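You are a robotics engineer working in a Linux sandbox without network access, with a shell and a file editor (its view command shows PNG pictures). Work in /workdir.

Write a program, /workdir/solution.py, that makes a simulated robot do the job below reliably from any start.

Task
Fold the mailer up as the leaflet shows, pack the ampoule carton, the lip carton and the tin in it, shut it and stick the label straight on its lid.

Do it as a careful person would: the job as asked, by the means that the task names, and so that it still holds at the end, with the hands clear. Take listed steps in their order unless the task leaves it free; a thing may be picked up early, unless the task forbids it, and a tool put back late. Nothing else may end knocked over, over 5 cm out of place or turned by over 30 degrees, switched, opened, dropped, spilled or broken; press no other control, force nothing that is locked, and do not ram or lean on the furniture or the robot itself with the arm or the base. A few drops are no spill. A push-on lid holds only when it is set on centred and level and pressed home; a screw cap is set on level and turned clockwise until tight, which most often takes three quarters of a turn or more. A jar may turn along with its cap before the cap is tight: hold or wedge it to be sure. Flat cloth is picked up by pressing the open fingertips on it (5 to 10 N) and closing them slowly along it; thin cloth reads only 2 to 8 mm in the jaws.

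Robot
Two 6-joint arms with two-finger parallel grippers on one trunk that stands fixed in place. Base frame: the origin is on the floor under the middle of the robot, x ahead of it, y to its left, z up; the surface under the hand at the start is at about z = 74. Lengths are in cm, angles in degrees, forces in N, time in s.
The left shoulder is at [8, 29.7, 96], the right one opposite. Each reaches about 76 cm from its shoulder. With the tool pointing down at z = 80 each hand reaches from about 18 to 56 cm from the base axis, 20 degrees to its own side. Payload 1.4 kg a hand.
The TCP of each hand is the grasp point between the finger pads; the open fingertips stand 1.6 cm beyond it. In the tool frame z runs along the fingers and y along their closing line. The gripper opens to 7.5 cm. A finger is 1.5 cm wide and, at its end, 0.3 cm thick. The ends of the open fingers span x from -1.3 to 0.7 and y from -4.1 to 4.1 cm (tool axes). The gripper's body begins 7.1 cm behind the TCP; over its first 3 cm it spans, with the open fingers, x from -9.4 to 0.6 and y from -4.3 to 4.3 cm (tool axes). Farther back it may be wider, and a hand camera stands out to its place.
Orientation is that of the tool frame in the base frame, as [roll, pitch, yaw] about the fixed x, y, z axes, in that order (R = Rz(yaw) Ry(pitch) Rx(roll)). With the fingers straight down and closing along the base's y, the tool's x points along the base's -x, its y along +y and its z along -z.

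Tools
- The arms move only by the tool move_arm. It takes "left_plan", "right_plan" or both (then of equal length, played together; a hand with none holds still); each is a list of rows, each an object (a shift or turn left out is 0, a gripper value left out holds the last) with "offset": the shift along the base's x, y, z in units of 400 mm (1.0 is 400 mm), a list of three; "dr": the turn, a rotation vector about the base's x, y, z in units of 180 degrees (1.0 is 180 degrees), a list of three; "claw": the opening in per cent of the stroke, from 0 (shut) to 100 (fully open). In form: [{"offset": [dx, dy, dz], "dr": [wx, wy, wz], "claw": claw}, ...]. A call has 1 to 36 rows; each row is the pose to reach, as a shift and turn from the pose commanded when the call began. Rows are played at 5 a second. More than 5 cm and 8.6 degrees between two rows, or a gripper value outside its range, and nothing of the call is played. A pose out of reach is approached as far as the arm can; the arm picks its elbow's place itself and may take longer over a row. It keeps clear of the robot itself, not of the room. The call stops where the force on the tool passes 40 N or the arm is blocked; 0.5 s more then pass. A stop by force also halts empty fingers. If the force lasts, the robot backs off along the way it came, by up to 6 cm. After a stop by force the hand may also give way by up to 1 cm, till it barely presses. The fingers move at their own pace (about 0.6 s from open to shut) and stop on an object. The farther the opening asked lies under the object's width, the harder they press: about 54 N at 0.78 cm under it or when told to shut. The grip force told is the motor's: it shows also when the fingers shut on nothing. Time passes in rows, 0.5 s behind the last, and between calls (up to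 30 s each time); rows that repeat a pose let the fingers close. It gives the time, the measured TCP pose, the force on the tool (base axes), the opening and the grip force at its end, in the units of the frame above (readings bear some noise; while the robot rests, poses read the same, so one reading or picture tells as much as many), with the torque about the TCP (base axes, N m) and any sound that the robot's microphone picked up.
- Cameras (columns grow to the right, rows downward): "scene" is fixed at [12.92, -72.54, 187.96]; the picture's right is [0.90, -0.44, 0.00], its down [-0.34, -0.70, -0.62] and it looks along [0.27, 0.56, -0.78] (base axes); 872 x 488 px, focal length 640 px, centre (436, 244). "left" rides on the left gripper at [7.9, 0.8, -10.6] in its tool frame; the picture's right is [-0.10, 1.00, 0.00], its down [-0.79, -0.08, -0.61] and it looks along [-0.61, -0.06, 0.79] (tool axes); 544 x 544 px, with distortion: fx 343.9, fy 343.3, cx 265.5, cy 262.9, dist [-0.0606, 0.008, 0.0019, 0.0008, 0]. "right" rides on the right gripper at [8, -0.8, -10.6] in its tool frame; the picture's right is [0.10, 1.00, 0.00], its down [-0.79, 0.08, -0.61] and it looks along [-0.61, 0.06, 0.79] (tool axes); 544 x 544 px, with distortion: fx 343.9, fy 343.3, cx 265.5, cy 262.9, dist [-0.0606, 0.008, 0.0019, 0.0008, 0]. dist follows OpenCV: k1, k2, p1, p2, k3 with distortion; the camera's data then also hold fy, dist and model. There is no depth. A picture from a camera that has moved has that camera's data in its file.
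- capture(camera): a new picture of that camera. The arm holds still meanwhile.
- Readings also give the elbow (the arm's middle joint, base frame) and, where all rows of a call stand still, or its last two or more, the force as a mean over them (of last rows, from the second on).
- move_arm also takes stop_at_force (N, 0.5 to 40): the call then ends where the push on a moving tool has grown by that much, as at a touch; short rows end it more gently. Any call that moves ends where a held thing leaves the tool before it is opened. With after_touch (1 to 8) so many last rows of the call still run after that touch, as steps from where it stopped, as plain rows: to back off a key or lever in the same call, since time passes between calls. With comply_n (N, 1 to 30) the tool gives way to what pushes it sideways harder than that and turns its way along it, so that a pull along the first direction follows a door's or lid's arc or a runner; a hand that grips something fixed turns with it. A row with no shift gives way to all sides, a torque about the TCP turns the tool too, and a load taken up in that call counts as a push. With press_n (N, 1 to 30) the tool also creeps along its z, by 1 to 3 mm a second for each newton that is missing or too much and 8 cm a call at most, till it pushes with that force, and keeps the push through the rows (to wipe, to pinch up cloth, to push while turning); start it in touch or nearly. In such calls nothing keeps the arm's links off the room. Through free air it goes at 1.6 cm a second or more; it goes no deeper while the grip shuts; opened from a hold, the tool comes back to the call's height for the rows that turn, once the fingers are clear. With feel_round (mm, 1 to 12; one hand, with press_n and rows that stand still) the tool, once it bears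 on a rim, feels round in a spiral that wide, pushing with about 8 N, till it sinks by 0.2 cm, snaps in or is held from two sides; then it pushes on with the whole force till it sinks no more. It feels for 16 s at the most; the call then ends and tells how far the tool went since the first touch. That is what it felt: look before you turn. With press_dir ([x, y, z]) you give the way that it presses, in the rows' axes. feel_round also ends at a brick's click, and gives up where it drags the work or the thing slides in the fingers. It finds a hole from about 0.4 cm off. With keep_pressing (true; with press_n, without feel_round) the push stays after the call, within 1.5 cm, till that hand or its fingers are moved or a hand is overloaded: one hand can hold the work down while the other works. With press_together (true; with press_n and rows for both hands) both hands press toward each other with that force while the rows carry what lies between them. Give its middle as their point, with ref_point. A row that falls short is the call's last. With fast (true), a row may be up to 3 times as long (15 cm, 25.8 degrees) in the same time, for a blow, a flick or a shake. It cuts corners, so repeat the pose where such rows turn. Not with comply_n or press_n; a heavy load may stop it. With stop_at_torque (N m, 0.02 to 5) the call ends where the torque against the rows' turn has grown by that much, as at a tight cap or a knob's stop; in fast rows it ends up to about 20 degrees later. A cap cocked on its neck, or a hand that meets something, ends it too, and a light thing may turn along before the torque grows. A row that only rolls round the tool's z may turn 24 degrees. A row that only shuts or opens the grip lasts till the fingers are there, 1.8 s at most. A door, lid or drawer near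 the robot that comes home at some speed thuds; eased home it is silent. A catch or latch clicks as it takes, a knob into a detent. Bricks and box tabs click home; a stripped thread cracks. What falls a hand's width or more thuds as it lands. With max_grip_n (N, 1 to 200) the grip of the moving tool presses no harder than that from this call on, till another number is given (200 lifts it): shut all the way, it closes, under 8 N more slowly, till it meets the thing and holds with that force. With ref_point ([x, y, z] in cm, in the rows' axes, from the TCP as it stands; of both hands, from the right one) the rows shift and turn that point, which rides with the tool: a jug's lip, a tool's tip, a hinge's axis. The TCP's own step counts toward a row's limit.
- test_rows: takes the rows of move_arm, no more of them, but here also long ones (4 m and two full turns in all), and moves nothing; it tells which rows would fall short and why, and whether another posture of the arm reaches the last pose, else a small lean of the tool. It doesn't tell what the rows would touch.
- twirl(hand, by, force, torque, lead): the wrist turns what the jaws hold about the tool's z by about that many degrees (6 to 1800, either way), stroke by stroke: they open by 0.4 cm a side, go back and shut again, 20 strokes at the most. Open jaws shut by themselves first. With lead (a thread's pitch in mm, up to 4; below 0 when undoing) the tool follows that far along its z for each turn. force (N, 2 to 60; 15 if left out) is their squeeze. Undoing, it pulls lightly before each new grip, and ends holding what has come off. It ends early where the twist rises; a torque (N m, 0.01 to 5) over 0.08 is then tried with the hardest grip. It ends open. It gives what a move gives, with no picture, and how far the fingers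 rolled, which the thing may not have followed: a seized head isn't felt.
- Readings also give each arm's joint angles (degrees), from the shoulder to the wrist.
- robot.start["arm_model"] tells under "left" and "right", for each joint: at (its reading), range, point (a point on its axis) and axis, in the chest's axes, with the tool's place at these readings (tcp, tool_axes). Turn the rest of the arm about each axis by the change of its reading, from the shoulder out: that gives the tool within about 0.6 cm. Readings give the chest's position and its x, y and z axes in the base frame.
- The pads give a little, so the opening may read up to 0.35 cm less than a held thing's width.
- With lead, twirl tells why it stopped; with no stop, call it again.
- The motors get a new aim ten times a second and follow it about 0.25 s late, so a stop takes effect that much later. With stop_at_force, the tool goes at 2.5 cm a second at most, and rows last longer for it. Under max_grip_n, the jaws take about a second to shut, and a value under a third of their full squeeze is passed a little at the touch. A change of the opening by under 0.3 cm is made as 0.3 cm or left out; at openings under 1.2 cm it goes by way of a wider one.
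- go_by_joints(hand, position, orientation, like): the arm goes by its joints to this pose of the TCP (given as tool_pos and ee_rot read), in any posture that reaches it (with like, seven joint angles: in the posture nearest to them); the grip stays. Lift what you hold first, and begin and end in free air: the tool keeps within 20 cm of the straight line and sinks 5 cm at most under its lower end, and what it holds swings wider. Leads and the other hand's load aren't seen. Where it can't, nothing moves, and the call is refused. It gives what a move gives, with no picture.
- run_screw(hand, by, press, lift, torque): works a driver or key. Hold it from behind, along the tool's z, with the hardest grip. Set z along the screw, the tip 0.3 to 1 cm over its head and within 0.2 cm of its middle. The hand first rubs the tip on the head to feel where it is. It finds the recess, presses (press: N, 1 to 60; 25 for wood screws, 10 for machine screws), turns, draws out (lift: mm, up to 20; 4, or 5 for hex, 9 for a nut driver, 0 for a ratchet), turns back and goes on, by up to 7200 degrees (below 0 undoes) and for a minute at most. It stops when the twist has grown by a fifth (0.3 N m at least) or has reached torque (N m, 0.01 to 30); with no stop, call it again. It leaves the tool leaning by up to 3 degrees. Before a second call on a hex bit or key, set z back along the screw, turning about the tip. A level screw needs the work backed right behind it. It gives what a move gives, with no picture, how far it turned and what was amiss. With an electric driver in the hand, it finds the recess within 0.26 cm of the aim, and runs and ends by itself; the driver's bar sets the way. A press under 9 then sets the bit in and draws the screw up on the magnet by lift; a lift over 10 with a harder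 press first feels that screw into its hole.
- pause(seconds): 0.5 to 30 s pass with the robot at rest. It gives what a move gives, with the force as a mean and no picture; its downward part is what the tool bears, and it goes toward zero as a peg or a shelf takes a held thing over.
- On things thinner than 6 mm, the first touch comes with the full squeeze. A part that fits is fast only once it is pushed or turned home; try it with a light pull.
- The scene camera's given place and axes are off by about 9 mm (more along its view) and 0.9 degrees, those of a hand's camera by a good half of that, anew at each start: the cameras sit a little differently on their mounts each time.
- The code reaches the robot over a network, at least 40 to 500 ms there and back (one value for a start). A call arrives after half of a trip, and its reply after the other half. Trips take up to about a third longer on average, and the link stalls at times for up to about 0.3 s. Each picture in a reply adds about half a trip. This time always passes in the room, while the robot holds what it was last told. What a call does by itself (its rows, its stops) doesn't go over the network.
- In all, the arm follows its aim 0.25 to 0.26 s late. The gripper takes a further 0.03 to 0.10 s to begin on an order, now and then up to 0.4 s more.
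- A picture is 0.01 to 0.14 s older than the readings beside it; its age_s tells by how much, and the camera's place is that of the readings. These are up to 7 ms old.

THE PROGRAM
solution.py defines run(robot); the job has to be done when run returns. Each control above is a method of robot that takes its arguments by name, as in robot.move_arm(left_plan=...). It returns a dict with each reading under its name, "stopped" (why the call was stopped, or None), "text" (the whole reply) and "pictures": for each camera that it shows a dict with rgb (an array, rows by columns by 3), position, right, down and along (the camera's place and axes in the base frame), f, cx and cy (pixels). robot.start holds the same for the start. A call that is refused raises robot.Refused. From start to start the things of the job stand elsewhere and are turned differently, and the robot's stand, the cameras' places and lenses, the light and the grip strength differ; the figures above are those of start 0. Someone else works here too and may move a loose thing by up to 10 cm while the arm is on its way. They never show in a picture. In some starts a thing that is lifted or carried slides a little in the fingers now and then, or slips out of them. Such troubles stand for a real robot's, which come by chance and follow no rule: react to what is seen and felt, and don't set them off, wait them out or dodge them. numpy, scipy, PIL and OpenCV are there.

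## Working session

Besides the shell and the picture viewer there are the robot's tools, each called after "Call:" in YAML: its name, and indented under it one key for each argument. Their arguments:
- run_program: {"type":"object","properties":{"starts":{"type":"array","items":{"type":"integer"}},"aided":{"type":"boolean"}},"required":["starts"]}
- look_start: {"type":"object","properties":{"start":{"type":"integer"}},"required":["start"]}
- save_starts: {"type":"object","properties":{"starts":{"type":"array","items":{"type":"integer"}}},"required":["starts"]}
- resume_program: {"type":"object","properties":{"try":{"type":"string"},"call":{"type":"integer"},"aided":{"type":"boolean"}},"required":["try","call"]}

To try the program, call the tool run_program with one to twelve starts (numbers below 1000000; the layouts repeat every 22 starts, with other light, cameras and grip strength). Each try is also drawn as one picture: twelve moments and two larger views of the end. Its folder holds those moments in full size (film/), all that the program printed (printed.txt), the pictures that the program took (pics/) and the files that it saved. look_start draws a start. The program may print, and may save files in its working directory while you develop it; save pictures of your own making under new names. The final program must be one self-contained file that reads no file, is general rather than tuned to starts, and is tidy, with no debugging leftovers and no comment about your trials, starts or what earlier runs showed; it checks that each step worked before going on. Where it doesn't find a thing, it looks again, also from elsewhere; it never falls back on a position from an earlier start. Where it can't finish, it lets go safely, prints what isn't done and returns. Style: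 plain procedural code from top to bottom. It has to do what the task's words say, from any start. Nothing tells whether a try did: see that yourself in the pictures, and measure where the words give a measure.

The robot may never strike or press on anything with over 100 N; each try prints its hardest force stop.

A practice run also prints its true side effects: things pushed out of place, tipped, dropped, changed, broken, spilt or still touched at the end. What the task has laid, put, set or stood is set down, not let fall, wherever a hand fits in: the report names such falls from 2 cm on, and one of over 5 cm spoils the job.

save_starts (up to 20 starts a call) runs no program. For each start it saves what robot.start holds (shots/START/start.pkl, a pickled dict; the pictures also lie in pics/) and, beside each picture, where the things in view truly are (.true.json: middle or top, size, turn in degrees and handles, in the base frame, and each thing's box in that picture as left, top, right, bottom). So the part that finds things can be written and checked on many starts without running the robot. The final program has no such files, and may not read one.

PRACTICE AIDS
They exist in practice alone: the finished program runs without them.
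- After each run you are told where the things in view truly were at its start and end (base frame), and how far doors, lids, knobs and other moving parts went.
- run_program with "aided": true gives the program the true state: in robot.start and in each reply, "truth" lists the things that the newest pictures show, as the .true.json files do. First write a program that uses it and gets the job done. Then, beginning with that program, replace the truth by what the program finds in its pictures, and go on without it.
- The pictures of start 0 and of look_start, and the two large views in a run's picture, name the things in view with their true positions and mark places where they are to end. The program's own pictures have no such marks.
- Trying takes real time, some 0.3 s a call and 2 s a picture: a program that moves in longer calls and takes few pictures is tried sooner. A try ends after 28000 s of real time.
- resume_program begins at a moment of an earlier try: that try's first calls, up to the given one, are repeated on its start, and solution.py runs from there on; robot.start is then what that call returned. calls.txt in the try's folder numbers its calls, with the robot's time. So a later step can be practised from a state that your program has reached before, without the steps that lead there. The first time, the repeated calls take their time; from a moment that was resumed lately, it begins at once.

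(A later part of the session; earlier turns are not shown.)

```bash
cd /workdir && cat src/60_label.py; grep -E "^==|PRINT|TEXT|BAD|END" runs/085_start105/log.txt | cut -c1-220; grep -E "^==|PRINT|TEXT|BAD|END" runs/085_start108/log.txt | cut -c1-220 | head -30
```

```text
# ---------------------------------------------------------------- the label

LABEL_U, LID_TOP = 2.1, WALL + CARD
# How the right hand holds the label by its faces: its yaw and spin, and the fingertips' place on the label.
Hold = namedtuple('Hold', 'yaw spin u v')


def at_label(pose, height, hold, tilt, gap, ahead=0.0, back=0.0, finger=None):
    R = about(X, -tilt) @ tool(0, 90, -hold.yaw, hold.spin)
    level = R[:, 2] * (1, 1, 0)
    return at('right', (hold.u, hold.v + ahead, height) - back * level / length(level), R, gap, finger=finger, pose=pose)


def label_taking_ways(hold, tilt):
    """The lower finger goes in under the label and lifts its end; only then does the upper one come down on it."""
    under = -0.8 - 1.7 * np.tan(np.radians(tilt))
    return [at_label(S.places['label'], FEEDER_TOP + up, hold, tilt, gap, ahead, back, -Z) for gap, ahead, back, up in
            ((5, 0, 3.5, under), (5, 0, 0, under), (3, 0, 0, 0.2), (0, 0, 0, 0.5), (0, 1.5, 0, 6))]


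def label_place():
    return np.array([*placed(S.mailer, (LABEL_U, 0, 0))[:2], S.mailer[2]])


def label_laying_ways(hold, tilt):
    """The label's far edge meets the lid first, and the fingers come down in an arc about it."""
    def way(angle, gap=0.0, back=0.0, up=0.0):
        c, s = np.multiply(cos_sin(angle), LABEL_HALF[1] - hold.v)
        return at_label(label_place(), LID_TOP + s + up, hold, tilt, gap, LABEL_HALF[1] - hold.v - c, back)
    return SimpleNamespace(over=[way(tilt + 5, up=3), way(tilt + 5, up=1.3)], down=[way(angle) for angle in np.linspace(tilt + 5, 7, 6)],
                           leave=[way(7, 1), way(7, 1, 3), way(7, 1, 3, 6)])


def plan_label_laying(hold):
    cloud = obstacles(without=['lid', 'label'])
    return min((trouble('right', joined(label_laying_ways(hold, tilt)), cloud, None) + 0.08 * tilt, tilt) for tilt in (30, 40, 50))


def sight_label():
    """Looks from close by where the label is, and whether its end is free."""
    for _ in range(3):
        before = S.places['label']

        def watching(forward, back):
            return [at('right', (0, -back, 17), tool(0, forward), FULL_GAP, pose=(*before[:2], -90))]
        chosen = choose('right', watching, obstacles(), None, forward=(0, 10, 20), back=(6, 9))
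        arrive({'right': watching(**chosen)[0], 'left': parked('left', 0)})
        view = picture('right')
        if not find_label([view]):
            raise Failed('the label is no longer where it was')
        if length(S.places['label'][:2] - before[:2]) < 3:
            break
    if find_feeder(view) and length(S.places['feeder'][:2] - S.places['label'][:2]) < LABEL_FED - 1.2:
        raise Failed('the label does not stand out from the feeder')


def take_label():
    """Pinches the end of the label that stands out from the feeder and peels it off."""
    sight_label()
    cloud, options = obstacles(without=['label', 'feeder']), []
    for yaw, spin in product((0, 20, -20, 40, -40), (90, -90)):
        hold = Hold(yaw, spin, 1.7 * cos_sin(yaw)[1], 1.4 - LABEL_HALF[1])
        cost, tilt = min((trouble('right', label_taking_ways(hold, tilt), cloud, None) + 0.15 * max(tilt, 22), tilt) for tilt in (15, 22, 30, 40))
        options.append((cost + plan_label_laying(hold)[0] + 0.03 * abs(yaw), hold, tilt))
    _, hold, tilt = min(options)
    ways = label_taking_ways(hold, tilt)
    travel('right', ways[0])
    stroke('right', ways[1:2])
    stroke('right', ways[2:4], cm=0.6, settle=3, max_grip_n=200)
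    S.held['right'], S.taken_along = hold, ways
    stroke('right', ways[4:], carrying=True)
    if find_label([picture('right')]):
        forget_load('right')
        raise Failed('the label stayed on the feeder')
    S.load['right'] = np.array([(-1.5, 0, 4, 2), (1.5, 0, 4, 2)])


def label_in_hand(view, hold):
    """The hold that a picture of the label in the right hand shows, or None. The label droops a little."""
    tips, spread = as_true('right', reading('right')), np.array([6, 0.6, 0.6, 5])

    def corners(change):
        yaw, u, v, droop = change + (hold.yaw, hold.u, hold.v, 5)
        return tips.p + (LABEL_CORNERS - (u, v, 0)) @ (tips.R @ tool(0, 90, -yaw, hold.spin).T @ about(X, -droop)).T

    def misses(change, pixels):
        return misses_of(view, corners(change), pixels)
    for patch in patches(view.colours['white'], 600, 4):
        pixels = own_outline(view, patch)
        pixels = pixels[misses(np.zeros(4), pixels) < 60]
        if len(pixels) > 80:
            change = least_squares(lambda change: np.r_[misses(change, pixels), 4 * change / spread], np.zeros(4),
                                   x_scale=spread, loss='soft_l1').x
            if (abs(misses(change, pixels)) < 4).mean() > 0.6:
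                return Hold(hold.yaw + change[0], hold.spin, hold.u + change[1], hold.v + change[2])
    return None


def on_label(u, v, R, up=0.0, force=0.0, gap=0.0):
    return at('left', (-u, v, LID_TOP + dip(R) + up), R, gap, (0, 0, -force), pose=label_place())


def watch_label():
    """The hold that the left hand sees the right one have on the label."""
    def watching(lean, u, v):
        return [on_label(u, v, tool(lean, 0, 0, 90), 12, gap=FULL_GAP)]
    S.load['right'] = NO_LOAD
    for places in ({'u': (-3, -6), 'v': (3, 5)}, {'u': (-8, -10), 'v': (6, 8)}, {'u': (0, -2), 'v': (7, 9)}):
        travel('left', watching(**choose('left', watching, obstacles(), standing('right'), lean=(10, 20, 30), **places))[0])
        hold = label_in_hand(look('left'), S.held['right'])
        if hold:
            return hold
    forget_load('right')
    raise Failed('the label is not seen in the hand')


def lay_label():
    """The left hand pins the label's far end to the lid while the right hand draws out."""
    def pinning(lean, yaw):
        R = tool(lean, 0, yaw, 90)
        return [on_label(-5, 2.5, R, 7), on_label(0, 2.5, R, 2.5), on_label(0, 2.5, R, 0.7), on_label(0, 2.5, R, 0, 6)]
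    tilt = plan_label_laying(S.held['right'])[1]
    park('left')
    travel('right', label_laying_ways(S.held['right'], tilt).over[0], carrying=True)
    ways = label_laying_ways(watch_label(), tilt)
    stroke('right', ways.over, carrying=True)
    chosen = choose('left', pinning, obstacles(without=['lid']), swept('right', ways.down + ways.leave), lean=(25, 35, 45, 55), yaw=(0, -15, -30))
    travel('left', pinning(**chosen)[0])
    stroke('right', ways.down, cm=0.6)
    stroke('left', pinning(**chosen)[1:3])
    stroke('left', pinning(**chosen)[3:], cm=0.3)
    forget_load('right')
    S.label_laid = True
    stroke('right', ways.leave, cm=0.6)
    stroke('left', pinning(**chosen)[2:0:-1])


def press_label():
    """Dabs the label down all over, and looks whether it lies straight in its place."""
    park('right')
    dabs = ((0.8, 0), (0.3, 0), (0, 0), (0, 3), (0, 7), (0, 7), (0.1, 0), (0.8, 0))
    R = choose('left', lambda R: [on_label(u, v, R, 0, 7) for u, v in product((-2, 2), (-3.3, 3.3))], obstacles(without=['lid']), None,
               R=[tool(lean, 0, 0, 90) for lean in (25, 35, 15)])['R']
    travel('left', on_label(0, 3.3, R, 2.5))
    stroke('left', [on_label(u, v, R, *dab) for u, v in product((0, -2, 2), np.linspace(3.3, -3.3, 6)) for dab in dabs])
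    let_go('left')
    travel('left', on_label(-4, 0, tool(10, 0, 0, 90), 12, gap=FULL_GAP))
    view = look('left', {'lid': (91, 70)})
    fits = [fitted_body(view, LABEL_CORNERS + LID_TOP * Z, patch) for patch in patches(view.colours['white'], 600, 4)]
    pose, share = max([(None, 0), *fits], key=lambda pair: pair[1])
    if share < 0.3 or length(pose[:2] - label_place()[:2]) > 2 or abs(wrap(pose[2] - S.mailer[2], 180)) > 6:
        print('The label is not seen to lie straight in its place.')
    S.label_pressed = True


def label_next():
    """Takes the next step with the label. Tells whether there was one left."""
    if S.label_pressed:
        return False
    if S.label_laid:
        press_label()
    elif S.held:
        lay_label()
    else:
        take_label()
    return True
   fit l BAD sh 0.19 st 0.75 n291 cam 0.0 0.1 M 39.2 -9.4 -70 (d -0.1 0.4 -0.2)
== 020_fold_front_wall t=36.2
== 050_fold_front_ear_right t=95.4
== 087_fold_front_ear_left t=145.8
== 120_fold_back_ear_right t=189.2
== 137_fold_back_ear_left t=226.0
== 159_build_left_wall t=266.0
   TEXT stopped in row 4 (right hand): the force on the tool passed its limit at 40 N (the readings are from after the stop); the commanded pose is now the measured one [] [2.1, 0.5, -0.9] [-0.3, 0.8, 2.0]
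   TEXT stopped in row 6 (right hand): the force on the tool passed its limit at 40 N (the readings are from after the stop); the commanded pose is now the measured one [] [2.5, -0.9, -0.1] [0.3, 0.3, 1.4]
   TEXT stopped in row 3 (left hand): the held thing left the tool; the commanded pose is now the measured one [] [2.1, -1.1, 0.8] [0.2, 0.0, -0.1]
   TEXT stopped in row 3 (left hand): the held thing left the tool; the commanded pose is now the measured one [] [-0.4, -0.3, -0.5] [0.1, -0.4, 0.9]
   TEXT stopped in row 2 (left hand): the force on the tool passed its limit at 40 N (the readings are from after the stop); the commanded pose is now the measured one [] [1.9, -1.5, 0.8] [-0.4, -0.2, 1.0]
   TEXT stopped in row 3 (left hand): the held thing left the tool; the commanded pose is now the measured one [] [-2.1, 1.9, 1.2] [-1.5, -2.0, 1.2]
   TEXT  ['heard: click, click'] [-2.2, 1.9, 27.1] [0.2, 0.1, 12.5]
== 281_build_right_wall t=501.4
   fit l BAD sh 0.11 st 0.89 n293 cam 0.0 0.0 M 38.4 -8.0 -91 (d -0.3 0.2 0.2)
PRINT Trying again, as the tabs of the right wall did not click home.
== 391_build_right_wall t=711.6
   TEXT stopped in row 5 (right hand): the force on the tool passed its limit at 41 N (the readings are from after the stop); the commanded pose is now the measured one [] [0.1, 1.0, 1.0] [-1.3, 0.2, 7.3]
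   TEXT stopped in row 15 (right hand): the force on the tool passed its limit at 41 N (the readings are from after the stop); the commanded pose is now the measured one [] [-0.6, 1.2, 1.1] [-2.4, 0.4, 5.5]
   TEXT stopped in row 17 (right hand): the force on the tool passed its limit at 42 N (the readings are from after the stop); the commanded pose is now the measured one [] [-0.3, -0.3, -0.1] [-1.5, -0.7, 5.9]
PRINT Trying again, as a hand was stopped on its way.
   TEXT  ["right hand out of reach, approached as far as the arm can: row 1 (row 1: the arm can't take that pose from this posture; short by 0.0 cm and 3.0 degre"] [-1.5, 2.0, -0.2] [-1.3, -2.2, 4.8]
== 442_build_right_wall t=822.0
   TEXT  ['heard: click, click'] [-2.0, 0.2, 11.4] [-0.5, -2.6, 2.7]
== 528_take_good_ampoule_carton t=984.7
== 535_lay_good_left_ampoule_carton t=1000.2
== 542_take_good_lip_carton t=1014.8
== 550_lay_good_left_lip_carton t=1037.0
== 557_take_good_tin t=1054.7
== 564_lay_good_left_tin t=1071.1
== 571_fold_lid_flaps t=1084.2
== 631_shut_lid t=1172.1
== 639_take_label t=1195.8
== 647_lay_label t=1218.6
== 658_press_label t=1248.4
END 1310.6 38.2,0.6,-91 t0 lbe:90 lfe:90 liw:96 llW:92 low:90 lwT:83 rfe:90 riw:87 rlW:103 row:90 rwT:92 {'ampoule carton': ([39.1, 1.0, 75.1], 178.0), 'lip carton': ([38.8, 1.8, 76.7], 88.0), 'tin': ([39.1, 0.9, 78.3], 
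== 012_fold_front_wall t=17.7
== 091_fold_front_ear_right t=142.4
== 125_fold_front_ear_left t=183.2
== 161_fold_back_ear_right t=225.2
== 189_fold_back_ear_left t=276.3
== 206_build_left_wall t=306.5
   TEXT  ['heard: click, click'] [-1.4, 0.8, 21.4] [1.4, 0.7, 8.3]
== 285_build_right_wall t=447.3
   TEXT  ['heard: click, click'] [-0.4, -0.1, 10.0] [-1.2, -2.7, 4.3]
== 377_take_good_ampoule_carton t=617.7
== 384_lay_good_left_ampoule_carton t=632.3
== 391_take_good_lip_carton t=646.6
== 398_lay_good_left_lip_carton t=667.0
   TEXT stopped in row 17 (left hand): the held thing left the tool; the commanded pose is now the measured one [] [-3.1, 1.5, 1.1] [0.4, 0.3, 0.0]
PRINT Trying again, as a hand was stopped on its way.
== 413_take_good_lip_carton t=692.9
== 420_lay_good_left_lip_carton t=713.2
== 427_take_good_tin t=724.9
== 434_lay_good_left_tin t=741.0
== 441_fold_lid_flaps t=752.2
== 504_shut_lid t=835.2
== 512_take_label t=857.5
== 520_lay_label t=879.6
== 531_press_label t=906.8
END 965.5 37.8,2.8,-90 t0 lbe:90 lfe:90 liw:88 llW:94 low:90 lwT:91 rfe:90 row:90 rwT:92 {'ampoule carton': ([38.6, 3.1, 75.1], 178.0), 'lip carton': ([38.3, 2.2, 76.7], 90.0), 'tin': ([38.7, 3.1, 78.3], -93.0), 'label':
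```

```bash
cd /workdir && cat src/45_walls.py; awk '/== 281_build_right/,/== 391/' runs/085_start105/log.txt | grep -vE "^   fit|cap " | cut -c1-230 | tail -42
```

```text
# ---------------------------------------------------------------- the back wall and the double side walls

def back_wall_ways(hand, start, end):
    """The fingers take the standing back ear from above and turn with it round the back wall's hinge."""
    def way(angle, gap=0.0, back_off=0.0):
        R = tool(0, max(angle - start, 2 * back_off))
        pinch = np.array([EAR_U + 0.2, FLOOR_V, CARD / 2]) + about(X, angle) @ (0, 4.9, 2.9)
        return at(hand, pinch + (1.2 - back_off) * R[:, 2], R, gap)
    return SimpleNamespace(take=[way(start, 4, 7), way(start, 4, 4), way(start, 4)],
                           carry=[way(angle) for angle in np.linspace(start, end, 9)],
                           back=[way(angle) for angle in np.linspace(end, 0.5 * (end - 5), 4)],
                           leave=[way(0.5 * (end - 5), 4), way(0.5 * (end - 5), 4, 7)])


def back_wall_path(hand):
    return joined(back_wall_ways(hand, min(S.folds['back wall'], 27), 63)) + joined(back_wall_ways(hand, 27, 86))


def raise_back_wall(hand):
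    """Raises the back wall in two goes, as the wrist cannot turn far enough in one, and keeps hold of it."""
    hold_down(OTHER[hand], [(3, -1), (5, -1), (1, -1)], back_wall_path(hand), [{'back wall': angle} for angle in (30, 60, 75, 88)], (0, 0, -8))
    for end in (63, 86)[int(S.folds['back wall'] > 18):]:
        stroke(hand, back_wall_ways(hand, S.folds['back wall'], end).take[:1], cm=2.5)
        look(hand, {'back wall': (S.folds['back wall'],)}, STILL if end < 80 else NUDGED)
        ways = back_wall_ways(hand, S.folds['back wall'], end)
        stroke(hand, ways.take, cm=2)
        pinch(hand, 'back ear', 40)
        stroke(hand, ways.carry, degrees=5)
        if end < 80:
            stroke(hand, ways.back)
            grip(hand, 4)
            stroke(hand, ways.leave, cm=2.5)
        S.folds['back wall'] = end if end > 80 else 26
    let_go(OTHER[hand])


def lift_side_flap(hand):
    S.unsure = side_of(hand)[:3]
    postures = [tool(0, forward, yaw) for yaw in (0, 15) for forward in (5, 12, 18)]
    pry_up(hand, hand + ' inner wall', Flap(np.array([17.5, 0, 0]), X, FLAP_U - 17.5), postures, [(3, 0), (5, 0), (1, 0)])
    stroke(hand, [shifted(S.aim[hand], 5 * Z)], cm=2.5, settle=0)
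    let_go(OTHER[hand])


# The hand that rolls a side wall keeps at this place along it, with its fingers tilted forward, clear of the lid's wing.
ROLL_V, ROLL_TILT = 3.2, 45


def roll_ways(hand, tilt):
    """The shut fingers raise the side flap; then one holds the outer wall while the other leads the inner wall down."""
    flap = Flap(np.array([FLOOR_U, ROLL_V, 0]), X, FLAP_U - FLOOR_U)

    def behind(angle, radius, lean, gap):
        R = tool(lean, np.interp(angle, (25, 72), (tilt, ROLL_TILT)))
        return at(hand, round_hinge(flap, angle, radius, lowest=0.65), R, gap, finger=Z)

    def astride(outer, inner):
        across = np.array(inner) - outer
        R = tool(np.degrees(np.arctan2(across[1], -across[0])), ROLL_TILT)
        return at(hand, ((outer[0] + inner[0]) / 2, ROLL_V, (outer[1] + inner[1]) / 2), R, length(across))
    return SimpleNamespace(
        enter=[behind(25, 18, 45, 0), behind(0, 16, 45, 0), behind(0, 12, 45, 0)],
        carry=[behind(20, 11.3, 50, 0), behind(40, 10.8, 58, 2.5), behind(55, 10.6, 62, 5), behind(72, 10.6, 62, 7.3),
               behind(88, 10.6, 62, 7.3), astride((10.5, 3.6), (7.2, 10.2))],
        roll=[astride((10.45, 3.6), (6.1, 8.8)), astride((10.45, 3.6), (5.7, 7.1)), astride((10.45, 3.6), (6, 5.4)),
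              astride((10.45, 3.4), (6.8, 3.7)), seating_way(hand, 3.4), seating_way(hand, 1.5)])


def seating_way(hand, gap, down=0, lean=0):
    """The fingers lie astride the double wall, so low down that the palm comes onto its top. A lean swings their tips outward."""
    u = FLOOR_U + 0.1 - max(gap, 0.9) / 2 + 0.09 * lean
    return at(hand, (u, ROLL_V, 1.4 if down else 2), tool(-lean, ROLL_TILT), gap, (0, 0, -down))


def seating_steps():
    """Opening, squeeze, push and lean of the tries at seating the tabs: these slide in only while they are held lightly."""
    steps = [(0, 200, 0, 0)]
    for squeeze in (7, 11, 5, 15):
        steps += [(1.5, 200, 6, 0), (0, squeeze, 4, 0), (0, squeeze, 26, 0), (1.4, 200, 27, 0), (0.92, 200, 27, 0), (0.5, 200, 27, 0)]
        if squeeze > 10:
            steps += [(1.5, 200, 6, 6), (1.5, 200, 26, 6), (1.5, 200, 26, 0), (0, 200, 0, 0), (1.4, 200, 0, 0), (0.92, 200, 0, 0), (0.92, 200, 24, 0)]
    return steps


def roll_strokes(hand):
    return hand, [joined(roll_ways(hand, tilt)) for tilt in (28, 18)]


def plan_roll(hand, other):
    return choose(hand, lambda tilt: joined(roll_ways(hand, tilt)), obstacles(without=side_of(hand)), other, tilt=(28, 24, 20, 15))['tilt']


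def roll_side(hand, tilt):
    """The palm presses on the rolled wall while the fingers, squeezing lightly, bring its tabs over the floor's slots."""
    parts = side_of(hand)
    S.unsure = parts[:3] + ['back wall', 'right back ear'] * (hand == 'left')
    travel(hand, roll_ways(hand, tilt).enter[0])
    look(hand)
    ways, clicks = roll_ways(hand, tilt), S.clicks
    stroke(hand, ways.enter, cm=1.8)
    stroke(hand, ways.carry + ways.roll)
    S.folds.update(zip(parts, (48, 35, 55)))
    S.bears_at[hand] = PALM
    for gap, squeeze, down, lean in seating_steps():
        if S.clicks == clicks:
            stroke(hand, [seating_way(hand, gap, down, lean)], cm=0.7, settle=2 if gap else 6, max_grip_n=squeeze)
    if S.clicks > clicks:
        S.latched.add(hand)
        stroke(hand, [seating_way(hand, 2, 14, 8), seating_way(hand, 2, 26, 8)], cm=0.7, settle=4, max_grip_n=200)
    stroke(hand, [seating_way(hand, 1.4, 5)], max_grip_n=200)
    S.bears_at[hand] = 0
    if hand not in S.latched:
        raise Failed(f'the tabs of the {hand} wall did not click home')
    S.folds.update(zip(parts, (90, 90, 90, 90, 90)))
    S.unsure = []


def build_left_wall():
    """The right hand holds the back wall up by its ear until the left side wall holds it."""
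    survey()
    make_room(unfit_for_left_wall, strokes=[('right', [back_wall_path('right')]), roll_strokes('left')])
    if edge_height('left inner wall') < RAISED:
        lift_side_flap('left')
    S.unsure = ['back wall', 'right back ear']
    raise_back_wall('right')
    stroke('right', [S.aim['right']._replace(push=-9 * Z)])
    roll_side('left', plan_roll('left', standing('right')))
    stroke('right', [shifted(S.aim['right'], 0)])
    grip('right', 3)
    here = S.aim['right']
    stroke('right', [shifted(here, 3 * Z - 4 * here.R[:, 2]), shifted(here, 8 * Z - 6 * here.R[:, 2])], cm=2)
    release('left', back=8)
    look('right', {'back wall': (87,), 'right back ear': (90,)})


def build_right_wall():
    survey()
    make_room(unfit_for_right_wall, unfit_for_lid, strokes=[roll_strokes('right')])
    if edge_height('right inner wall') < RAISED:
        lift_side_flap('right')
    tilt = plan_roll('right', None)
    hold_side_wall('left', joined(roll_ways('right', tilt)))
    roll_side('right', tilt)
    release('left')
    release('right', back=8)
    look('right')


def fold_next():
    """Takes the next step of folding the box. Tells whether there was one left."""
    ears = [(hand, end) for end in ('front', 'back') for hand in HANDS[::-1] if S.folds[f'{hand} {end} ear'] < 68 and not S.latched]
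    if S.folds['front wall'] < 74:
        fold_front_wall()
    elif ears:
        (fold_front_ear if ears[0][1] == 'front' else fold_back_ear)(ears[0][0])
    elif 'left' not in S.latched:
        build_left_wall()
    elif 'right' not in S.latched:
        build_right_wall()
    else:
        return False
    return True
#342 roll_side r tip 10.3 2.1 0.7 err 0.3 -1.1 -0.7 F -2 -0 19 g0.45 | 40.4,3.1,-88 t0 fw:91 lbe:90 lfe:90 liw:91 low:90 lwT:89 rbe:91 rfe:91 rwT:6
#343 roll_side r tip 9.8 2.7 1.4 err 0.1 -0.5 -0.0 F 2 -2 2 g1.45 | 40.4,3.1,-88 t0 fw:91 lbe:90 lfe:90 liw:91 low:90 lwT:89 rbe:91 rfe:86 rwT:6
#344 roll_side r tip 10.1 2.8 1.4 err 0.1 -0.4 0.0 F -3 -1 0 g0.24 | 40.4,3.1,-88 t0 fw:91 lbe:90 lfe:90 liw:91 low:90 lwT:89 rbe:91 rfe:91 rwT:6
#345 roll_side r tip 10.3 2.1 0.8 err 0.3 -1.1 -0.6 F -3 1 21 g0.24 | 40.4,3.1,-88 t0 fw:91 lbe:90 lfe:90 liw:91 low:90 lwT:89 rbe:91 rfe:91 rwT:6
#346 roll_side r tip 9.7 2.3 0.9 err -0.0 -0.9 -0.5 F 1 -2 22 g1.43 | 40.4,3.1,-88 t0 bw:87 lbe:90 lfe:90 liw:91 low:90 lwT:89 rbe:91 rfe:89 rwT:6
#347 roll_side r tip 10.2 2.1 0.7 err 0.2 -1.1 -0.7 F -3 1 20 g0.85 | 40.4,3.1,-88 t0 fw:91 lbe:90 lfe:90 liw:91 low:90 lwT:89 rbe:91 rfe:91 rwT:6
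#348 roll_side r tip 10.3 2.2 0.8 err 0.3 -1.0 -0.6 F -2 -1 20 g0.43 | 40.4,3.1,-88 t0 fw:91 lbe:90 lfe:90 liw:91 low:90 lwT:89 rbe:91 rfe:92 rwT:6
#349 roll_side r tip 10.3 2.4 1.4 err 0.1 -0.8 0.0 F 4 -3 3 g1.48 | 40.4,3.1,-88 t0 fw:91 lbe:90 lfe:90 liw:91 low:90 lwT:89 rbe:91 rfe:83 rwT:6
#350 roll_side r tip 10.6 1.7 0.6 err 0.4 -1.5 -0.8 F 0 0 27 g1.51 | 40.4,3.1,-88 t0 fw:91 lbe:90 lfe:90 liw:91 low:90 lwT:89 rbe:91 rfe:83 rwT:6
#351 roll_side r tip 10.3 2.0 0.8 err 0.6 -1.2 -0.6 F -3 1 17 g1.48 | 40.4,3.1,-88 t0 fw:91 lbe:90 lfe:90 liw:91 low:90 lwT:89 rbe:91 rfe:83 rwT:6
#352 roll_side r tip 10.1 2.8 1.7 err 0.1 -0.4 -0.3 F -0 -2 -4 g0.2 | 40.4,3.1,-88 t1 fw:91 lbe:90 lfe:90 liw:91 low:90 lwT:89 rbe:91 rfe:91 rwT:6
#353 roll_side r tip 9.7 3.2 2.0 err -0.1 -0.0 0.0 F -0 0 -1 g1.4 | 40.4,3.1,-88 t0 bw:87 lbe:90 lfe:90 liw:91 low:90 lwT:89 rbe:92 rfe:91 rwT:6
#354 roll_side r tip 9.8 3.4 2.5 err -0.1 0.2 0.5 F -4 3 -2 g1.0 | 40.4,3.1,-88 t0 lbe:90 lfe:90 liw:91 low:90 lwT:89 rbe:92 rfe:91 rwT:6
#355 roll_side r tip 10.8 1.6 0.7 err 0.9 -1.6 -0.7 F 1 -3 26 g1.0 | 40.4,3.1,-88 t0 lbe:90 lfe:90 liw:91 low:90 lwT:89 rbe:87 rfe:89 riw:6 rwT:6
#356 roll_side r tip 10.1 2.2 1.3 err 0.5 -1.0 -0.1 F 4 -3 5 g1.43 | 40.4,3.1,-88 t0 fw:91 lbe:90 lfe:90 liw:91 low:90 lwT:89 rbe:87 rfe:88 rwT:6
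#357 roll_side r tip 10.1 2.6 1.4 err 0.1 -0.6 0.0 F -3 -1 2 g0.23 | 40.4,3.1,-88 t0 fw:91 lbe:90 lfe:90 liw:91 low:90 lwT:89 rbe:91 rfe:91 rwT:6
#358 roll_side r tip 10.2 2.1 0.8 err 0.2 -1.1 -0.6 F 1 -6 26 g0.23 | 40.4,3.1,-88 t0 fw:91 lbe:90 lfe:90 liw:91 low:90 lwT:89 rbe:91 rfe:91 rwT:6
#359 roll_side r tip 9.8 2.0 0.7 err 0.0 -1.2 -0.7 F -1 -2 23 g1.43 | 40.4,3.1,-88 t0 fw:91 lbe:90 lfe:90 liw:91 low:90 lwT:89 rbe:91 rfe:90 rwT:6
#360 roll_side r tip 10.2 1.9 0.7 err 0.2 -1.3 -0.7 F -3 -2 22 g0.85 | 40.4,3.1,-88 t0 fw:91 lbe:90 lfe:90 liw:91 low:90 lwT:89 rbe:91 rfe:91 rwT:6
#361 roll_side r tip 10.3 2.0 0.7 err 0.3 -1.2 -0.7 F -2 -1 20 g0.46 | 40.4,3.1,-88 t0 fw:91 lbe:90 lfe:90 liw:91 low:90 lwT:89 rbe:91 rfe:92 rwT:6
#362 roll_side r tip 9.8 2.5 1.3 err 0.1 -0.7 -0.1 F 3 -4 4 g1.5 | 40.4,3.1,-88 t0 fw:91 lbe:90 lfe:90 liw:91 low:90 lwT:89 rbe:91 rfe:88 rwT:6
#363 roll_side r tip 10.1 2.7 1.3 err 0.1 -0.5 -0.1 F -2 -0 3 g0.26 | 40.4,3.1,-88 t0 fw:91 lbe:90 lfe:90 liw:91 low:90 lwT:89 rbe:92 rfe:92 rwT:6
#364 roll_side r tip 10.3 2.0 0.7 err 0.3 -1.2 -0.7 F -4 1 22 g0.26 | 40.4,3.1,-88 t0 fw:91 lbe:90 lfe:90 liw:91 low:90 lwT:89 rbe:92 rfe:92 rwT:6
#365 roll_side r tip 9.7 2.3 0.9 err -0.1 -0.9 -0.5 F -0 -1 22 g1.35 | 40.4,3.1,-88 t0 bw:87 lbe:90 lfe:90 liw:91 low:90 lwT:89 rbe:93 rfe:90 rwT:6
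#366 roll_side r tip 10.1 2.2 0.8 err 0.1 -1.0 -0.6 F -5 2 19 g0.87 | 40.4,3.1,-88 t0 fw:91 lbe:90 lfe:90 liw:91 low:90 lwT:89 rbe:93 rfe:92 rwT:6
#367 roll_side r tip 10.2 2.2 0.8 err 0.2 -1.0 -0.6 F -2 1 19 g0.45 | 40.4,3.1,-88 t0 fw:91 lbe:90 lfe:90 liw:91 low:90 lwT:89 rbe:92 rfe:92 rwT:6
#368 roll_side r tip 10.7 2.5 1.4 err 0.4 -0.7 0.0 F 4 -3 3 g1.45 | 40.4,3.1,-88 t0 lbe:90 lfe:90 liw:91 low:90 lwT:89 rbe:88 rfe:80 riw:6 rwT:6
#369 roll_side r tip 10.9 1.7 0.7 err 0.7 -1.5 -0.7 F 2 -1 26 g1.48 | 40.4,3.1,-88 t0 lbe:90 lfe:90 liw:91 low:90 lwT:89 rbe:86 rfe:80 riw:6 rwT:6
#370 roll_side r tip 10.7 2.0 0.9 err 1.1 -1.2 -0.5 F -2 2 18 g1.45 | 40.4,3.1,-88 t0 fw:91 lbe:90 lfe:90 liw:91 low:90 lwT:89 rbe:86 rfe:80 rwT:6
#371 roll_side r tip 10.2 2.8 1.7 err 0.2 -0.4 -0.3 F -3 2 -1 g0.2 | 40.5,2.9,-88 t1 fw:91 lbe:90 lfe:90 liw:91 low:90 lwT:90 rbe:91 rfe:91 rwT:6
#372 roll_side r tip 10.0 3.1 2.0 err 0.2 -0.1 -0.0 F -0 -0 -2 g1.4 | 40.5,2.9,-88 t0 fw:91 lbe:90 lfe:90 liw:91 low:90 lwT:90 rbe:91 rfe:91 rwT:6
#373 roll_side r tip 10.1 3.4 2.4 err 0.1 0.2 0.4 F -3 4 -4 g1.0 | 40.5,2.9,-88 t0 lbe:90 lfe:90 liw:91 low:90 lwT:90 rbe:91 rfe:91 rwT:6
#374 roll_side r tip 10.9 1.9 0.7 err 0.9 -1.3 -0.7 F 2 -3 26 g1.02 | 40.5,2.9,-88 t0 lbe:90 lfe:90 liw:91 low:90 lwT:89 rbe:88 rfe:90 riw:6 rwT:6
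#375 roll_side r tip 10.4 2.4 1.3 err 0.7 -0.8 -0.1 F 2 -1 3 g1.32 | 40.5,2.9,-88 t0 fw:91 lbe:90 lfe:90 liw:91 low:90 lwT:90 rbe:88 rfe:88 rwT:6
PRINT Trying again, as the tabs of the right wall did not click home.
#376 back_off l tip 9.9 -1.4 2.1 err 0.4 -0.5 -0.6 F -1 1 -2 g2.66 | 40.0,3.7,-88 t0 lbe:90 lfe:90 liw:92 low:90 lwT:87 rbe:88 rfe:88 riw:6 rwT:6
#376 back_off r tip 10.5 2.3 1.4 err 0.1 -0.0 0.0 F -2 2 -2 g3.1 | 40.0,3.7,-88 t0 lbe:90 lfe:90 liw:92 low:90 lwT:87 rbe:88 rfe:88 riw:6 rwT:6
#377 back_off l tip 9.3 -0.7 11.7 err -0.2 0.1 0.0 F 1 1 -2 g2.66 | 40.1,3.6,-88 t0 lfe:90 liw:92 low:90 lwT:87 rbe:88 rfe:88 riw:6 rwT:6
#378 back_off r tip 10.4 2.5 10.8 err -0.1 0.1 0.5 F 1 1 -2 g3.1 | 40.1,3.6,-88 t0 lbe:90 lfe:90 liw:92 low:90 lwT:87 rbe:88 rfe:88
#388 true_up l tip 11.4 -3.6 21.6 err -0.2 0.2 -0.4 F -2 3 1 g7.46 | 40.1,3.6,-88 t0 fw:91 lbe:90 lfe:90 liw:92 low:90 lwT:87
   label True [  46.92  -43.09 -114.06] [  47.2  -43.5 -114. ]
== 391_build_right_wall t=711.6
```

```bash
cd /workdir && awk '/== 281_build_right/,/#343/' runs/085_start105/log.txt | grep -vE "cap " | cut -c1-210 | tail -42; echo; awk '/== 391_build_right/,/== 442/' runs/085_start105/log.txt | grep -vE "cap " | cut -c1-210 | head -50
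```

```text
#297 true_up l tip 10.3 -0.8 10.1 err 0.3 -0.3 -0.4 F 3 -2 1 g3.39 | 38.7,-8.2,-91 t0 bw:86 fw:88 lbe:90 lfe:90 liw:89 low:90 lwT:90
   fit l ok sh 0.27 st 0.00 n522 cam 0.0 0.0 M 38.3 -8.2 -90 (d -0.4 0.0 0.7)
#299 hold_side_wall l tip 9.7 -0.4 2.8 err -0.3 0.1 -0.0 F 1 -0 1 g3.39 | 38.7,-8.2,-91 t0 bw:86 fw:88 lbe:90 lfe:90 liw:89 low:90 lwT:90
#300 pinch l tip 9.7 -0.4 2.7 err -0.2 0.1 -0.1 F -0 0 2 g0.85 | 38.7,-8.5,-90 t0 bw:86 fw:88 lbe:90 lfe:90 liw:90 low:90 lwT:90
#301 hold_side_wall l tip 9.8 -0.6 2.6 err -0.2 -0.1 -0.2 F -4 5 12 g0.85 | 38.7,-8.5,-90 t0 bw:86 fw:88 lbe:90 lfe:90 liw:90 low:90 lwT:90
#302 slide_box l tip 21.0 0.5 2.7 err -0.2 -0.1 -0.1 F -3 3 -2 g0.85 | 39.6,2.6,-91 t0 bw:86 fw:88 lbe:90 lfe:90 liw:90 low:90 lwT:90
#303 release l tip 9.9 -0.3 2.9 err -0.0 0.2 0.1 F -1 0 -3 g0.85 | 39.9,2.7,-91 t0 bw:86 fw:88 lbe:90 lfe:90 liw:90 low:90 lwT:90
#304 release l tip 9.8 -0.1 3.1 err -0.2 0.4 0.3 F -2 2 -2 g2.95 | 39.9,2.7,-91 t0 bw:86 fw:88 lbe:90 lfe:90 liw:90 low:90 lwT:89
#305 release l tip 10.0 -0.2 10.0 err 0.0 0.3 0.2 F -1 1 -3 g2.95 | 39.9,2.7,-91 t0 bw:86 fw:88 lbe:90 lfe:90 liw:90 low:90 lwT:89
   fit l ok sh 0.26 st 0.00 n453 cam 0.0 0.0 M 39.4 3.0 -91 (d -0.5 0.3 0.3)
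  room unfit_for_right_wall [ 38.41  -8.02 -90.8 ] -> [ 39.43   2.99 -90.71] unfit 4.4 (3 s)
   fit l ok sh 0.67 st 0.00 n441 cam 0.0 0.0 M 39.9 2.8 -90 (d 0.0 0.1 0.6)
#310 hold_down l tip 2.9 0.1 2.3 err -0.1 0.1 0.0 F -0 1 2 g0.0 | 39.9,2.7,-91 t0 bw:86 fw:88 lbe:90 lfe:90 liw:90 low:90 lwT:89 rfe:92
#311 hold_down l tip 3.0 -0.5 0.0 err 0.0 -0.5 -0.3 F 0 0 22 g0.0 | 39.9,2.7,-91 t0 bw:86 fw:88 lbe:90 lfe:90 liw:90 low:90 lwT:89
#312 pry_up r tip 25.8 -0.0 3.1 err -0.1 -0.0 0.1 F -1 -0 3 g0.0 | 39.9,2.7,-91 t0 bw:86 fw:88 lbe:90 lfe:90 liw:90 low:90 lwT:89
   fit r ok sh 0.77 st 0.00 n348 cam 0.1 0.1 M 39.8 2.7 -91 (d -0.1 -0.0 0.1)
#314 pry r tip 26.0 -0.3 0.0 err 0.1 -0.3 0.1 F 1 -3 8 g0.0 | 39.9,2.7,-91 t0 bw:86 fw:88 lbe:90 lfe:90 liw:90 low:90 lwT:89
#315 pry r tip 20.8 0.6 0.8 err -3.8 0.6 0.7 F 0 -2 0 g0.0 | 39.9,2.7,-91 t0 bw:86 fw:88 lbe:90 lfe:90 liw:90 low:90 lwT:89 rbe:90
#316 pry r tip 18.8 0.4 5.7 err -2.8 0.4 0.3 F 1 0 -3 g0.0 | 39.9,2.7,-91 t0 bw:86 fw:88 lbe:90 lfe:90 liw:90 low:90 lwT:89 rbe:90
#317 pry r tip 25.9 -0.1 2.9 err 0.0 -0.1 -0.1 F 1 0 1 g0.0 | 39.9,2.7,-91 t0 bw:86 fw:88 lbe:90 lfe:90 liw:90 low:90 lwT:89
   fit r ok sh 0.71 st 0.00 n332 cam 0.0 0.0 M 39.8 2.8 -91 (d -0.1 0.1 -0.3) riw:2/0
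#319 pry r tip 25.9 -0.2 0.0 err -0.0 -0.2 0.1 F 2 -1 9 g0.0 | 39.9,2.7,-91 t0 bw:86 fw:88 lbe:90 lfe:90 liw:90 low:90 lwT:89
#320 pry r tip 24.0 -0.2 0.5 err -0.6 -0.2 0.5 F 6 -2 -0 g0.0 | 39.9,2.8,-91 t0 bw:86 fw:88 lbe:90 lfe:90 liw:90 low:90 lwT:89
#321 pry r tip 19.7 -0.2 5.7 err -2.0 -0.2 0.4 F 2 -4 -1 g0.0 | 39.9,2.8,-91 t0 bw:86 fw:88 lbe:90 lfe:90 liw:90 low:90 lwT:89 rfe:92 riw:4 rwT:3
#322 pry r tip 26.0 -0.2 3.0 err 0.1 -0.2 0.0 F 1 -2 1 g0.0 | 39.9,2.8,-91 t0 bw:86 fw:88 lbe:90 lfe:90 liw:90 low:90 lwT:89 riw:4 rwT:3
   fit r ok sh 0.70 st 0.00 n358 cam 0.0 0.0 M 39.7 2.8 -91 (d -0.2 0.0 -0.2) riw:10/4
#324 lift_side_flap r tip 25.9 0.2 8.4 err 0.0 0.2 0.4 F 1 3 -2 g0.0 | 39.9,2.8,-91 t0 bw:86 fw:88 lbe:90 lfe:90 liw:90 low:90 lwT:89 rfe:92 riw:4 rwT:3
   fit l ok sh 0.26 st 0.00 n447 cam 0.0 0.0 M 39.6 3.0 -90 (d -0.3 0.2 1.1)
#329 hold_side_wall l tip 9.9 -0.4 2.9 err -0.1 0.1 0.1 F -1 1 2 g3.49 | 39.9,2.8,-91 t0 bw:86 fw:88 lbe:90 lfe:90 liw:90 low:90 lwT:89 riw:4 rwT:3
#330 pinch l tip 10.0 -0.5 2.8 err 0.0 0.0 0.0 F -1 1 2 g0.87 | 39.9,2.9,-90 t0 bw:86 fw:88 lbe:90 lfe:90 liw:91 low:90 lwT:89 riw:4 rwT:3
#331 hold_side_wall l tip 9.9 -0.7 2.7 err -0.1 -0.2 -0.1 F 0 1 11 g0.87 | 40.0,2.9,-90 t0 bw:86 fw:88 lbe:90 lfe:90 liw:91 low:90 lwT:89 riw:4 rwT:3
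   fit r ok sh 0.81 st 0.01 n401 cam 0.1 0.1 M 39.9 3.4 -90 (d -0.1 0.5 0.3)
#334 roll_side r tip 24.5 4.5 0.3 err 2.2 1.3 -0.4 F 8 2 1 g0.0 | 40.3,3.1,-89 t0 bw:86 fw:88 lbe:90 lfe:90 liw:91 low:90 lwT:89
#335 roll_side r tip 9.7 3.1 2.3 err -0.0 -0.1 0.3 F -4 2 -2 g1.47 | 40.4,3.2,-88 t0 lbe:90 lfe:90 liw:91 low:90 lwT:89 rbe:96 rfe:93 rwT:6
#336 roll_side r tip 9.9 3.1 2.3 err -0.1 -0.1 0.3 F -4 3 -0 g0.21 | 40.4,3.2,-88 t0 lbe:90 lfe:90 liw:91 low:90 lwT:89 rbe:91 rfe:92 rwT:6
#337 roll_side r tip 10.3 2.3 1.3 err 0.6 -0.9 -0.1 F 3 -3 9 g1.51 | 40.4,3.2,-88 t0 lbe:90 lfe:90 liw:91 low:90 lwT:89 rbe:91 rfe:92 riw:6 rwT:6
#338 roll_side r tip 10.1 2.6 1.4 err 0.1 -0.6 -0.0 F -1 -1 1 g0.24 | 40.4,3.1,-88 t0 fw:90 lbe:90 lfe:90 liw:91 low:90 lwT:89 rbe:90 rfe:90 rwT:6
#339 roll_side r tip 10.3 1.9 0.7 err 0.3 -1.3 -0.7 F -2 1 22 g0.24 | 40.4,3.1,-88 t0 fw:90 lbe:90 lfe:90 liw:91 low:90 lwT:89 rbe:90 rfe:90 rwT:6
#340 roll_side r tip 9.8 2.2 0.9 err 0.0 -1.0 -0.5 F -0 -0 21 g1.43 | 40.4,3.1,-88 t0 fw:91 lbe:90 lfe:90 liw:91 low:90 lwT:89 rbe:91 rfe:89 rwT:6
#341 roll_side r tip 10.2 2.1 0.7 err 0.2 -1.1 -0.7 F -3 1 20 g0.85 | 40.4,3.1,-88 t0 fw:91 lbe:90 lfe:90 liw:91 low:90 lwT:89 rbe:91 rfe:90 rwT:6
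#342 roll_side r tip 10.3 2.1 0.7 err 0.3 -1.1 -0.7 F -2 -0 19 g0.45 | 40.4,3.1,-88 t0 fw:91 lbe:90 lfe:90 liw:91 low:90 lwT:89 rbe:91 rfe:91 rwT:6
#343 roll_side r tip 9.8 2.7 1.4 err 0.1 -0.5 -0.0 F 2 -2 2 g1.45 | 40.4,3.1,-88 t0 fw:91 lbe:90 lfe:90 liw:91 low:90 lwT:89 rbe:91 rfe:86 rwT:6

== 391_build_right_wall t=711.6
#394 true_up r tip 36.5 -8.3 26.3 err 0.1 -0.1 0.3 F 1 3 2 g7.5 | 40.1,3.6,-88 t0 lbe:90 lfe:90 liw:92 low:90 lwT:87 riw:6
   fit l ok sh 0.54 st 0.04 n1155 cam 0.0 0.1 M 39.9 3.6 -88 (d -0.2 -0.0 -0.0) rwT:-35/6 riw:46/6
   fit r ok sh 0.56 st 0.01 n963 cam 0.1 0.1 M 39.8 3.7 -88 (d -0.3 0.1 0.1) rwT:-36/6 riw:45/6
   fit l ok sh 0.62 st 0.00 n654 cam 0.0 0.1 M 39.8 3.7 -88 (d -0.3 0.1 0.1) rwT:-36/6 riw:45/6
   fit r ok sh 0.54 st 0.02 n598 cam 0.0 0.0 M 39.8 3.7 -88 (d -0.3 0.1 0.1) rwT:-36/6 riw:45/6
   fit r ok sh 0.53 st 0.01 n469 cam 0.0 0.1 M 39.8 3.6 -88 (d -0.3 -0.0 0.1) rwT:-36/6 riw:44/6
   fit l ok sh 0.66 st 0.01 n222 cam 0.1 0.1 M 39.8 3.7 -88 (d -0.3 0.1 0.2) rwT:-36/6 riw:45/6
   label True [  46.89  -43.19 -113.82] [  47.2  -43.5 -114. ]
  room unfit_for_right_wall [ 39.82   3.71 -87.85] -> [ 39.82   3.71 -87.85] unfit 0.4 (0 s)
#406 true_up l tip 10.0 -0.8 10.3 err 0.0 -0.3 -0.2 F 2 -2 1 g3.36 | 40.1,3.6,-88 t0 bw:88 fw:91 lbe:90 lfe:90 liw:92 low:90 lwT:87
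#408 true_up r tip 26.9 3.0 6.7 err 0.1 -0.2 -0.6 F 1 3 -1 g0.0 | 40.1,3.6,-88 t0 fw:91 lbe:90 lfe:90 liw:92 low:90 lwT:87 riw:6 rwT:6
   fit l ok sh 0.33 st 0.00 n456 cam 0.0 0.0 M 39.9 3.7 -88 (d -0.2 0.1 0.1) rwT:-36/6 riw:45/6
#410 hold_side_wall l tip 10.0 -0.6 2.9 err -0.0 -0.1 0.1 F -1 -0 3 g3.36 | 40.1,3.6,-88 t0 bw:88 fw:91 lbe:90 lfe:90 liw:92 low:90 lwT:87 riw:6 rwT:6
#411 pinch l tip 9.9 -0.5 2.9 err -0.0 -0.0 0.1 F 0 -0 3 g0.87 | 40.1,3.5,-88 t0 bw:88 fw:91 lbe:90 lfe:90 liw:93 low:90 lwT:87 riw:6 rwT:6
#412 hold_side_wall l tip 10.0 -0.8 2.8 err -0.0 -0.3 -0.0 F 2 -3 11 g0.85 | 40.0,3.5,-88 t0 bw:88 fw:91 lbe:90 lfe:90 liw:93 low:90 lwT:88 riw:6 rwT:6
#414 true_up r tip 26.8 3.1 7.2 err -0.0 -0.1 -0.2 F 0 1 -2 g0.0 | 40.0,3.5,-88 t0 bw:88 fw:91 lbe:90 lfe:90 liw:93 low:90 lwT:88 riw:6 rwT:6
   fit r ok sh 0.58 st 0.01 n535 cam 0.0 0.0 M 39.9 3.9 -87 (d -0.1 0.4 0.7) rwT:-36/6 riw:45/6
#416 roll_side r tip 24.5 4.3 1.3 err 2.1 1.1 0.6 F 9 3 -2 g0.0 | 40.2,3.7,-87 t0 bw:88 fw:91 lbe:90 lfe:90 liw:93 low:90 lwT:88 riw:6 rwT:4
#417 roll_side r tip 7.7 5.0 7.8 err -2.0 1.8 5.8 F 1 -5 24 g3.44 | 40.3,4.5,-87 t0 lbe:90 lfe:90 liw:93 low:90 lwT:88 rbe:94 riw:4 row:90 rwT:23
#418 roll_side r tip 7.7 5.0 7.9 err -2.2 1.8 5.9 F 1 -6 24 g3.44 | 40.3,4.5,-87 t0 lbe:90 lfe:90 liw:93 low:90 lwT:88 rbe:94 riw:4 row:90 rwT:22
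#419 roll_side r tip 7.7 4.8 7.2 err -2.0 1.6 5.8 F 5 -10 34 g3.44 | 40.3,4.5,-87 t0 lbe:90 lfe:90 liw:93 low:90 lwT:88 rbe:94 riw:2 row:90 rwT:25
#420 roll_side r tip 7.4 5.5 7.8 err -2.6 2.3 6.4 F 1 -11 24 g3.92 | 40.6,4.5,-86 t0 lbe:90 lfe:90 liw:93 low:90 lwT:88 rbe:94 riw:5 row:90 rwT:25
   TEXT stopped in row 5 (right hand): the force on the tool passed its limit at 41 N (the readings are from after the stop); the commanded pose is now the measured one [] [0.1, 1.0, 1.0] [-1.3, 0.2, 7.3]
   TEXT stopped in row 15 (right hand): the force on the tool passed its limit at 41 N (the readings are from after the stop); the commanded pose is now the measured one [] [-0.6, 1.2, 1.1] [-2.4, 0.4, 5.5]
   TEXT stopped in row 17 (right hand): the force on the tool passed its limit at 42 N (the readings are from after the stop); the commanded pose is now the measured one [] [-0.3, -0.3, -0.1] [-1.5, -0.7, 5.9]
#423 roll_side r tip 6.9 6.3 8.3 err -3.1 3.1 6.9 F 1 -2 6 g4.33 | 41.1,4.8,-86 t0 lbe:90 lfe:90 liw:93 low:90 lwT:88 rbe:94 riw:12 row:90 rwT:22
PRINT Trying again, as a hand was stopped on its way.
   TEXT  ["right hand out of reach, approached as far as the arm can: row 1 (row 1: the arm can't take that pose from this posture; short by 0.0 cm and 3.0 degre"] [-1.5, 2.0, -0.2] [-1.3, -2.2, 4.8]
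#425 back_off l tip 10.7 -0.1 2.9 err -0.0 -0.3 -0.1 F -1 0 0 g2.75 | 41.6,5.1,-90 t0 lbe:90 lfe:90 liw:93 low:90 lwT:86 rbe:94 riw:12 row:89 rwT:16
#425 back_off r tip 7.0 6.6 9.0 err 0.1 0.2 0.7 F 2 -1 1 g6.17 | 41.6,5.1,-90 t0 lbe:90 lfe:90 liw:93 low:90 lwT:86 rbe:94 riw:12 row:89 rwT:16
#426 back_off r tip 7.9 1.1 14.4 err 0.6 -1.1 -1.7 F 0 2 -2 g6.17 | 40.4,5.1,-95 t0 fw:91 lbe:90 lfe:90 liw:93 low:90 lwT:86 riw:10 rwT:10
#427 back_off l tip 10.7 -0.2 11.9 err -0.0 -0.4 -0.1 F -0 1 -2 g2.75 | 40.4,5.2,-95 t0 lbe:90 lfe:90 liw:93 low:90 lwT:86 riw:10 rwT:10
#429 true_up l tip 29.4 -5.6 26.5 err 0.0 -0.0 0.5 F -2 -3 -3 g7.5 | 40.4,5.3,-94 t0 bw:88 fw:91 rbe:94 rfe:93 riw:10 row:72 rwT:10
#431 true_up r tip 36.6 -8.9 26.7 err 0.0 -0.2 0.7 F -1 -3 -1 g7.47 | 40.5,5.3,-94 t0 lbe:90 lfe:90 liw:93 low:90 lwT:86 riw:8
#440 true_up r tip 18.7 -4.7 22.0 err -0.0 0.2 -0.0 F 1 -4 -2 g7.47 | 40.5,5.3,-94 t0 lfe:90 liw:93 low:90 lwT:86 riw:8 rwT:8
   fit l ok sh 0.55 st 0.02 n1201 cam 0.0 0.1 M 40.3 5.2 -94 (d -0.2 -0.1 -0.3) row:50/72 rwT:8/8 riw:7/8
   fit r ok sh 0.67 st 0.00 n797 cam 0.0 0.1 M 40.3 5.4 -94 (d -0.2 0.1 -0.3) row:50/72 rwT:10/8 riw:7/8
   fit l ok sh 0.56 st 0.01 n743 cam 0.0 0.1 M 40.2 5.4 -94 (d -0.3 0.1 -0.3) row:51/72 rwT:12/8 riw:9/8
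   fit r ok sh 0.45 st 0.02 n536 cam 0.0 0.1 M 40.2 5.4 -94 (d -0.3 0.1 -0.3) row:51/72 rwT:9/8 riw:6/8
   fit r ok sh 0.60 st 0.02 n384 cam 0.0 0.1 M 40.2 5.4 -94 (d -0.3 0.1 -0.3) row:52/72 rwT:8/8 riw:6/8
   fit l ok sh 0.55 st 0.01 n353 cam 0.0 0.1 M 40.2 5.4 -94 (d -0.3 0.1 -0.3) row:52/72 rwT:8/8 riw:6/8
   label True [  46.71  -43.13 -114.4 ] [  47.2  -43.5 -114. ]
== 442_build_right_wall t=822.0
```

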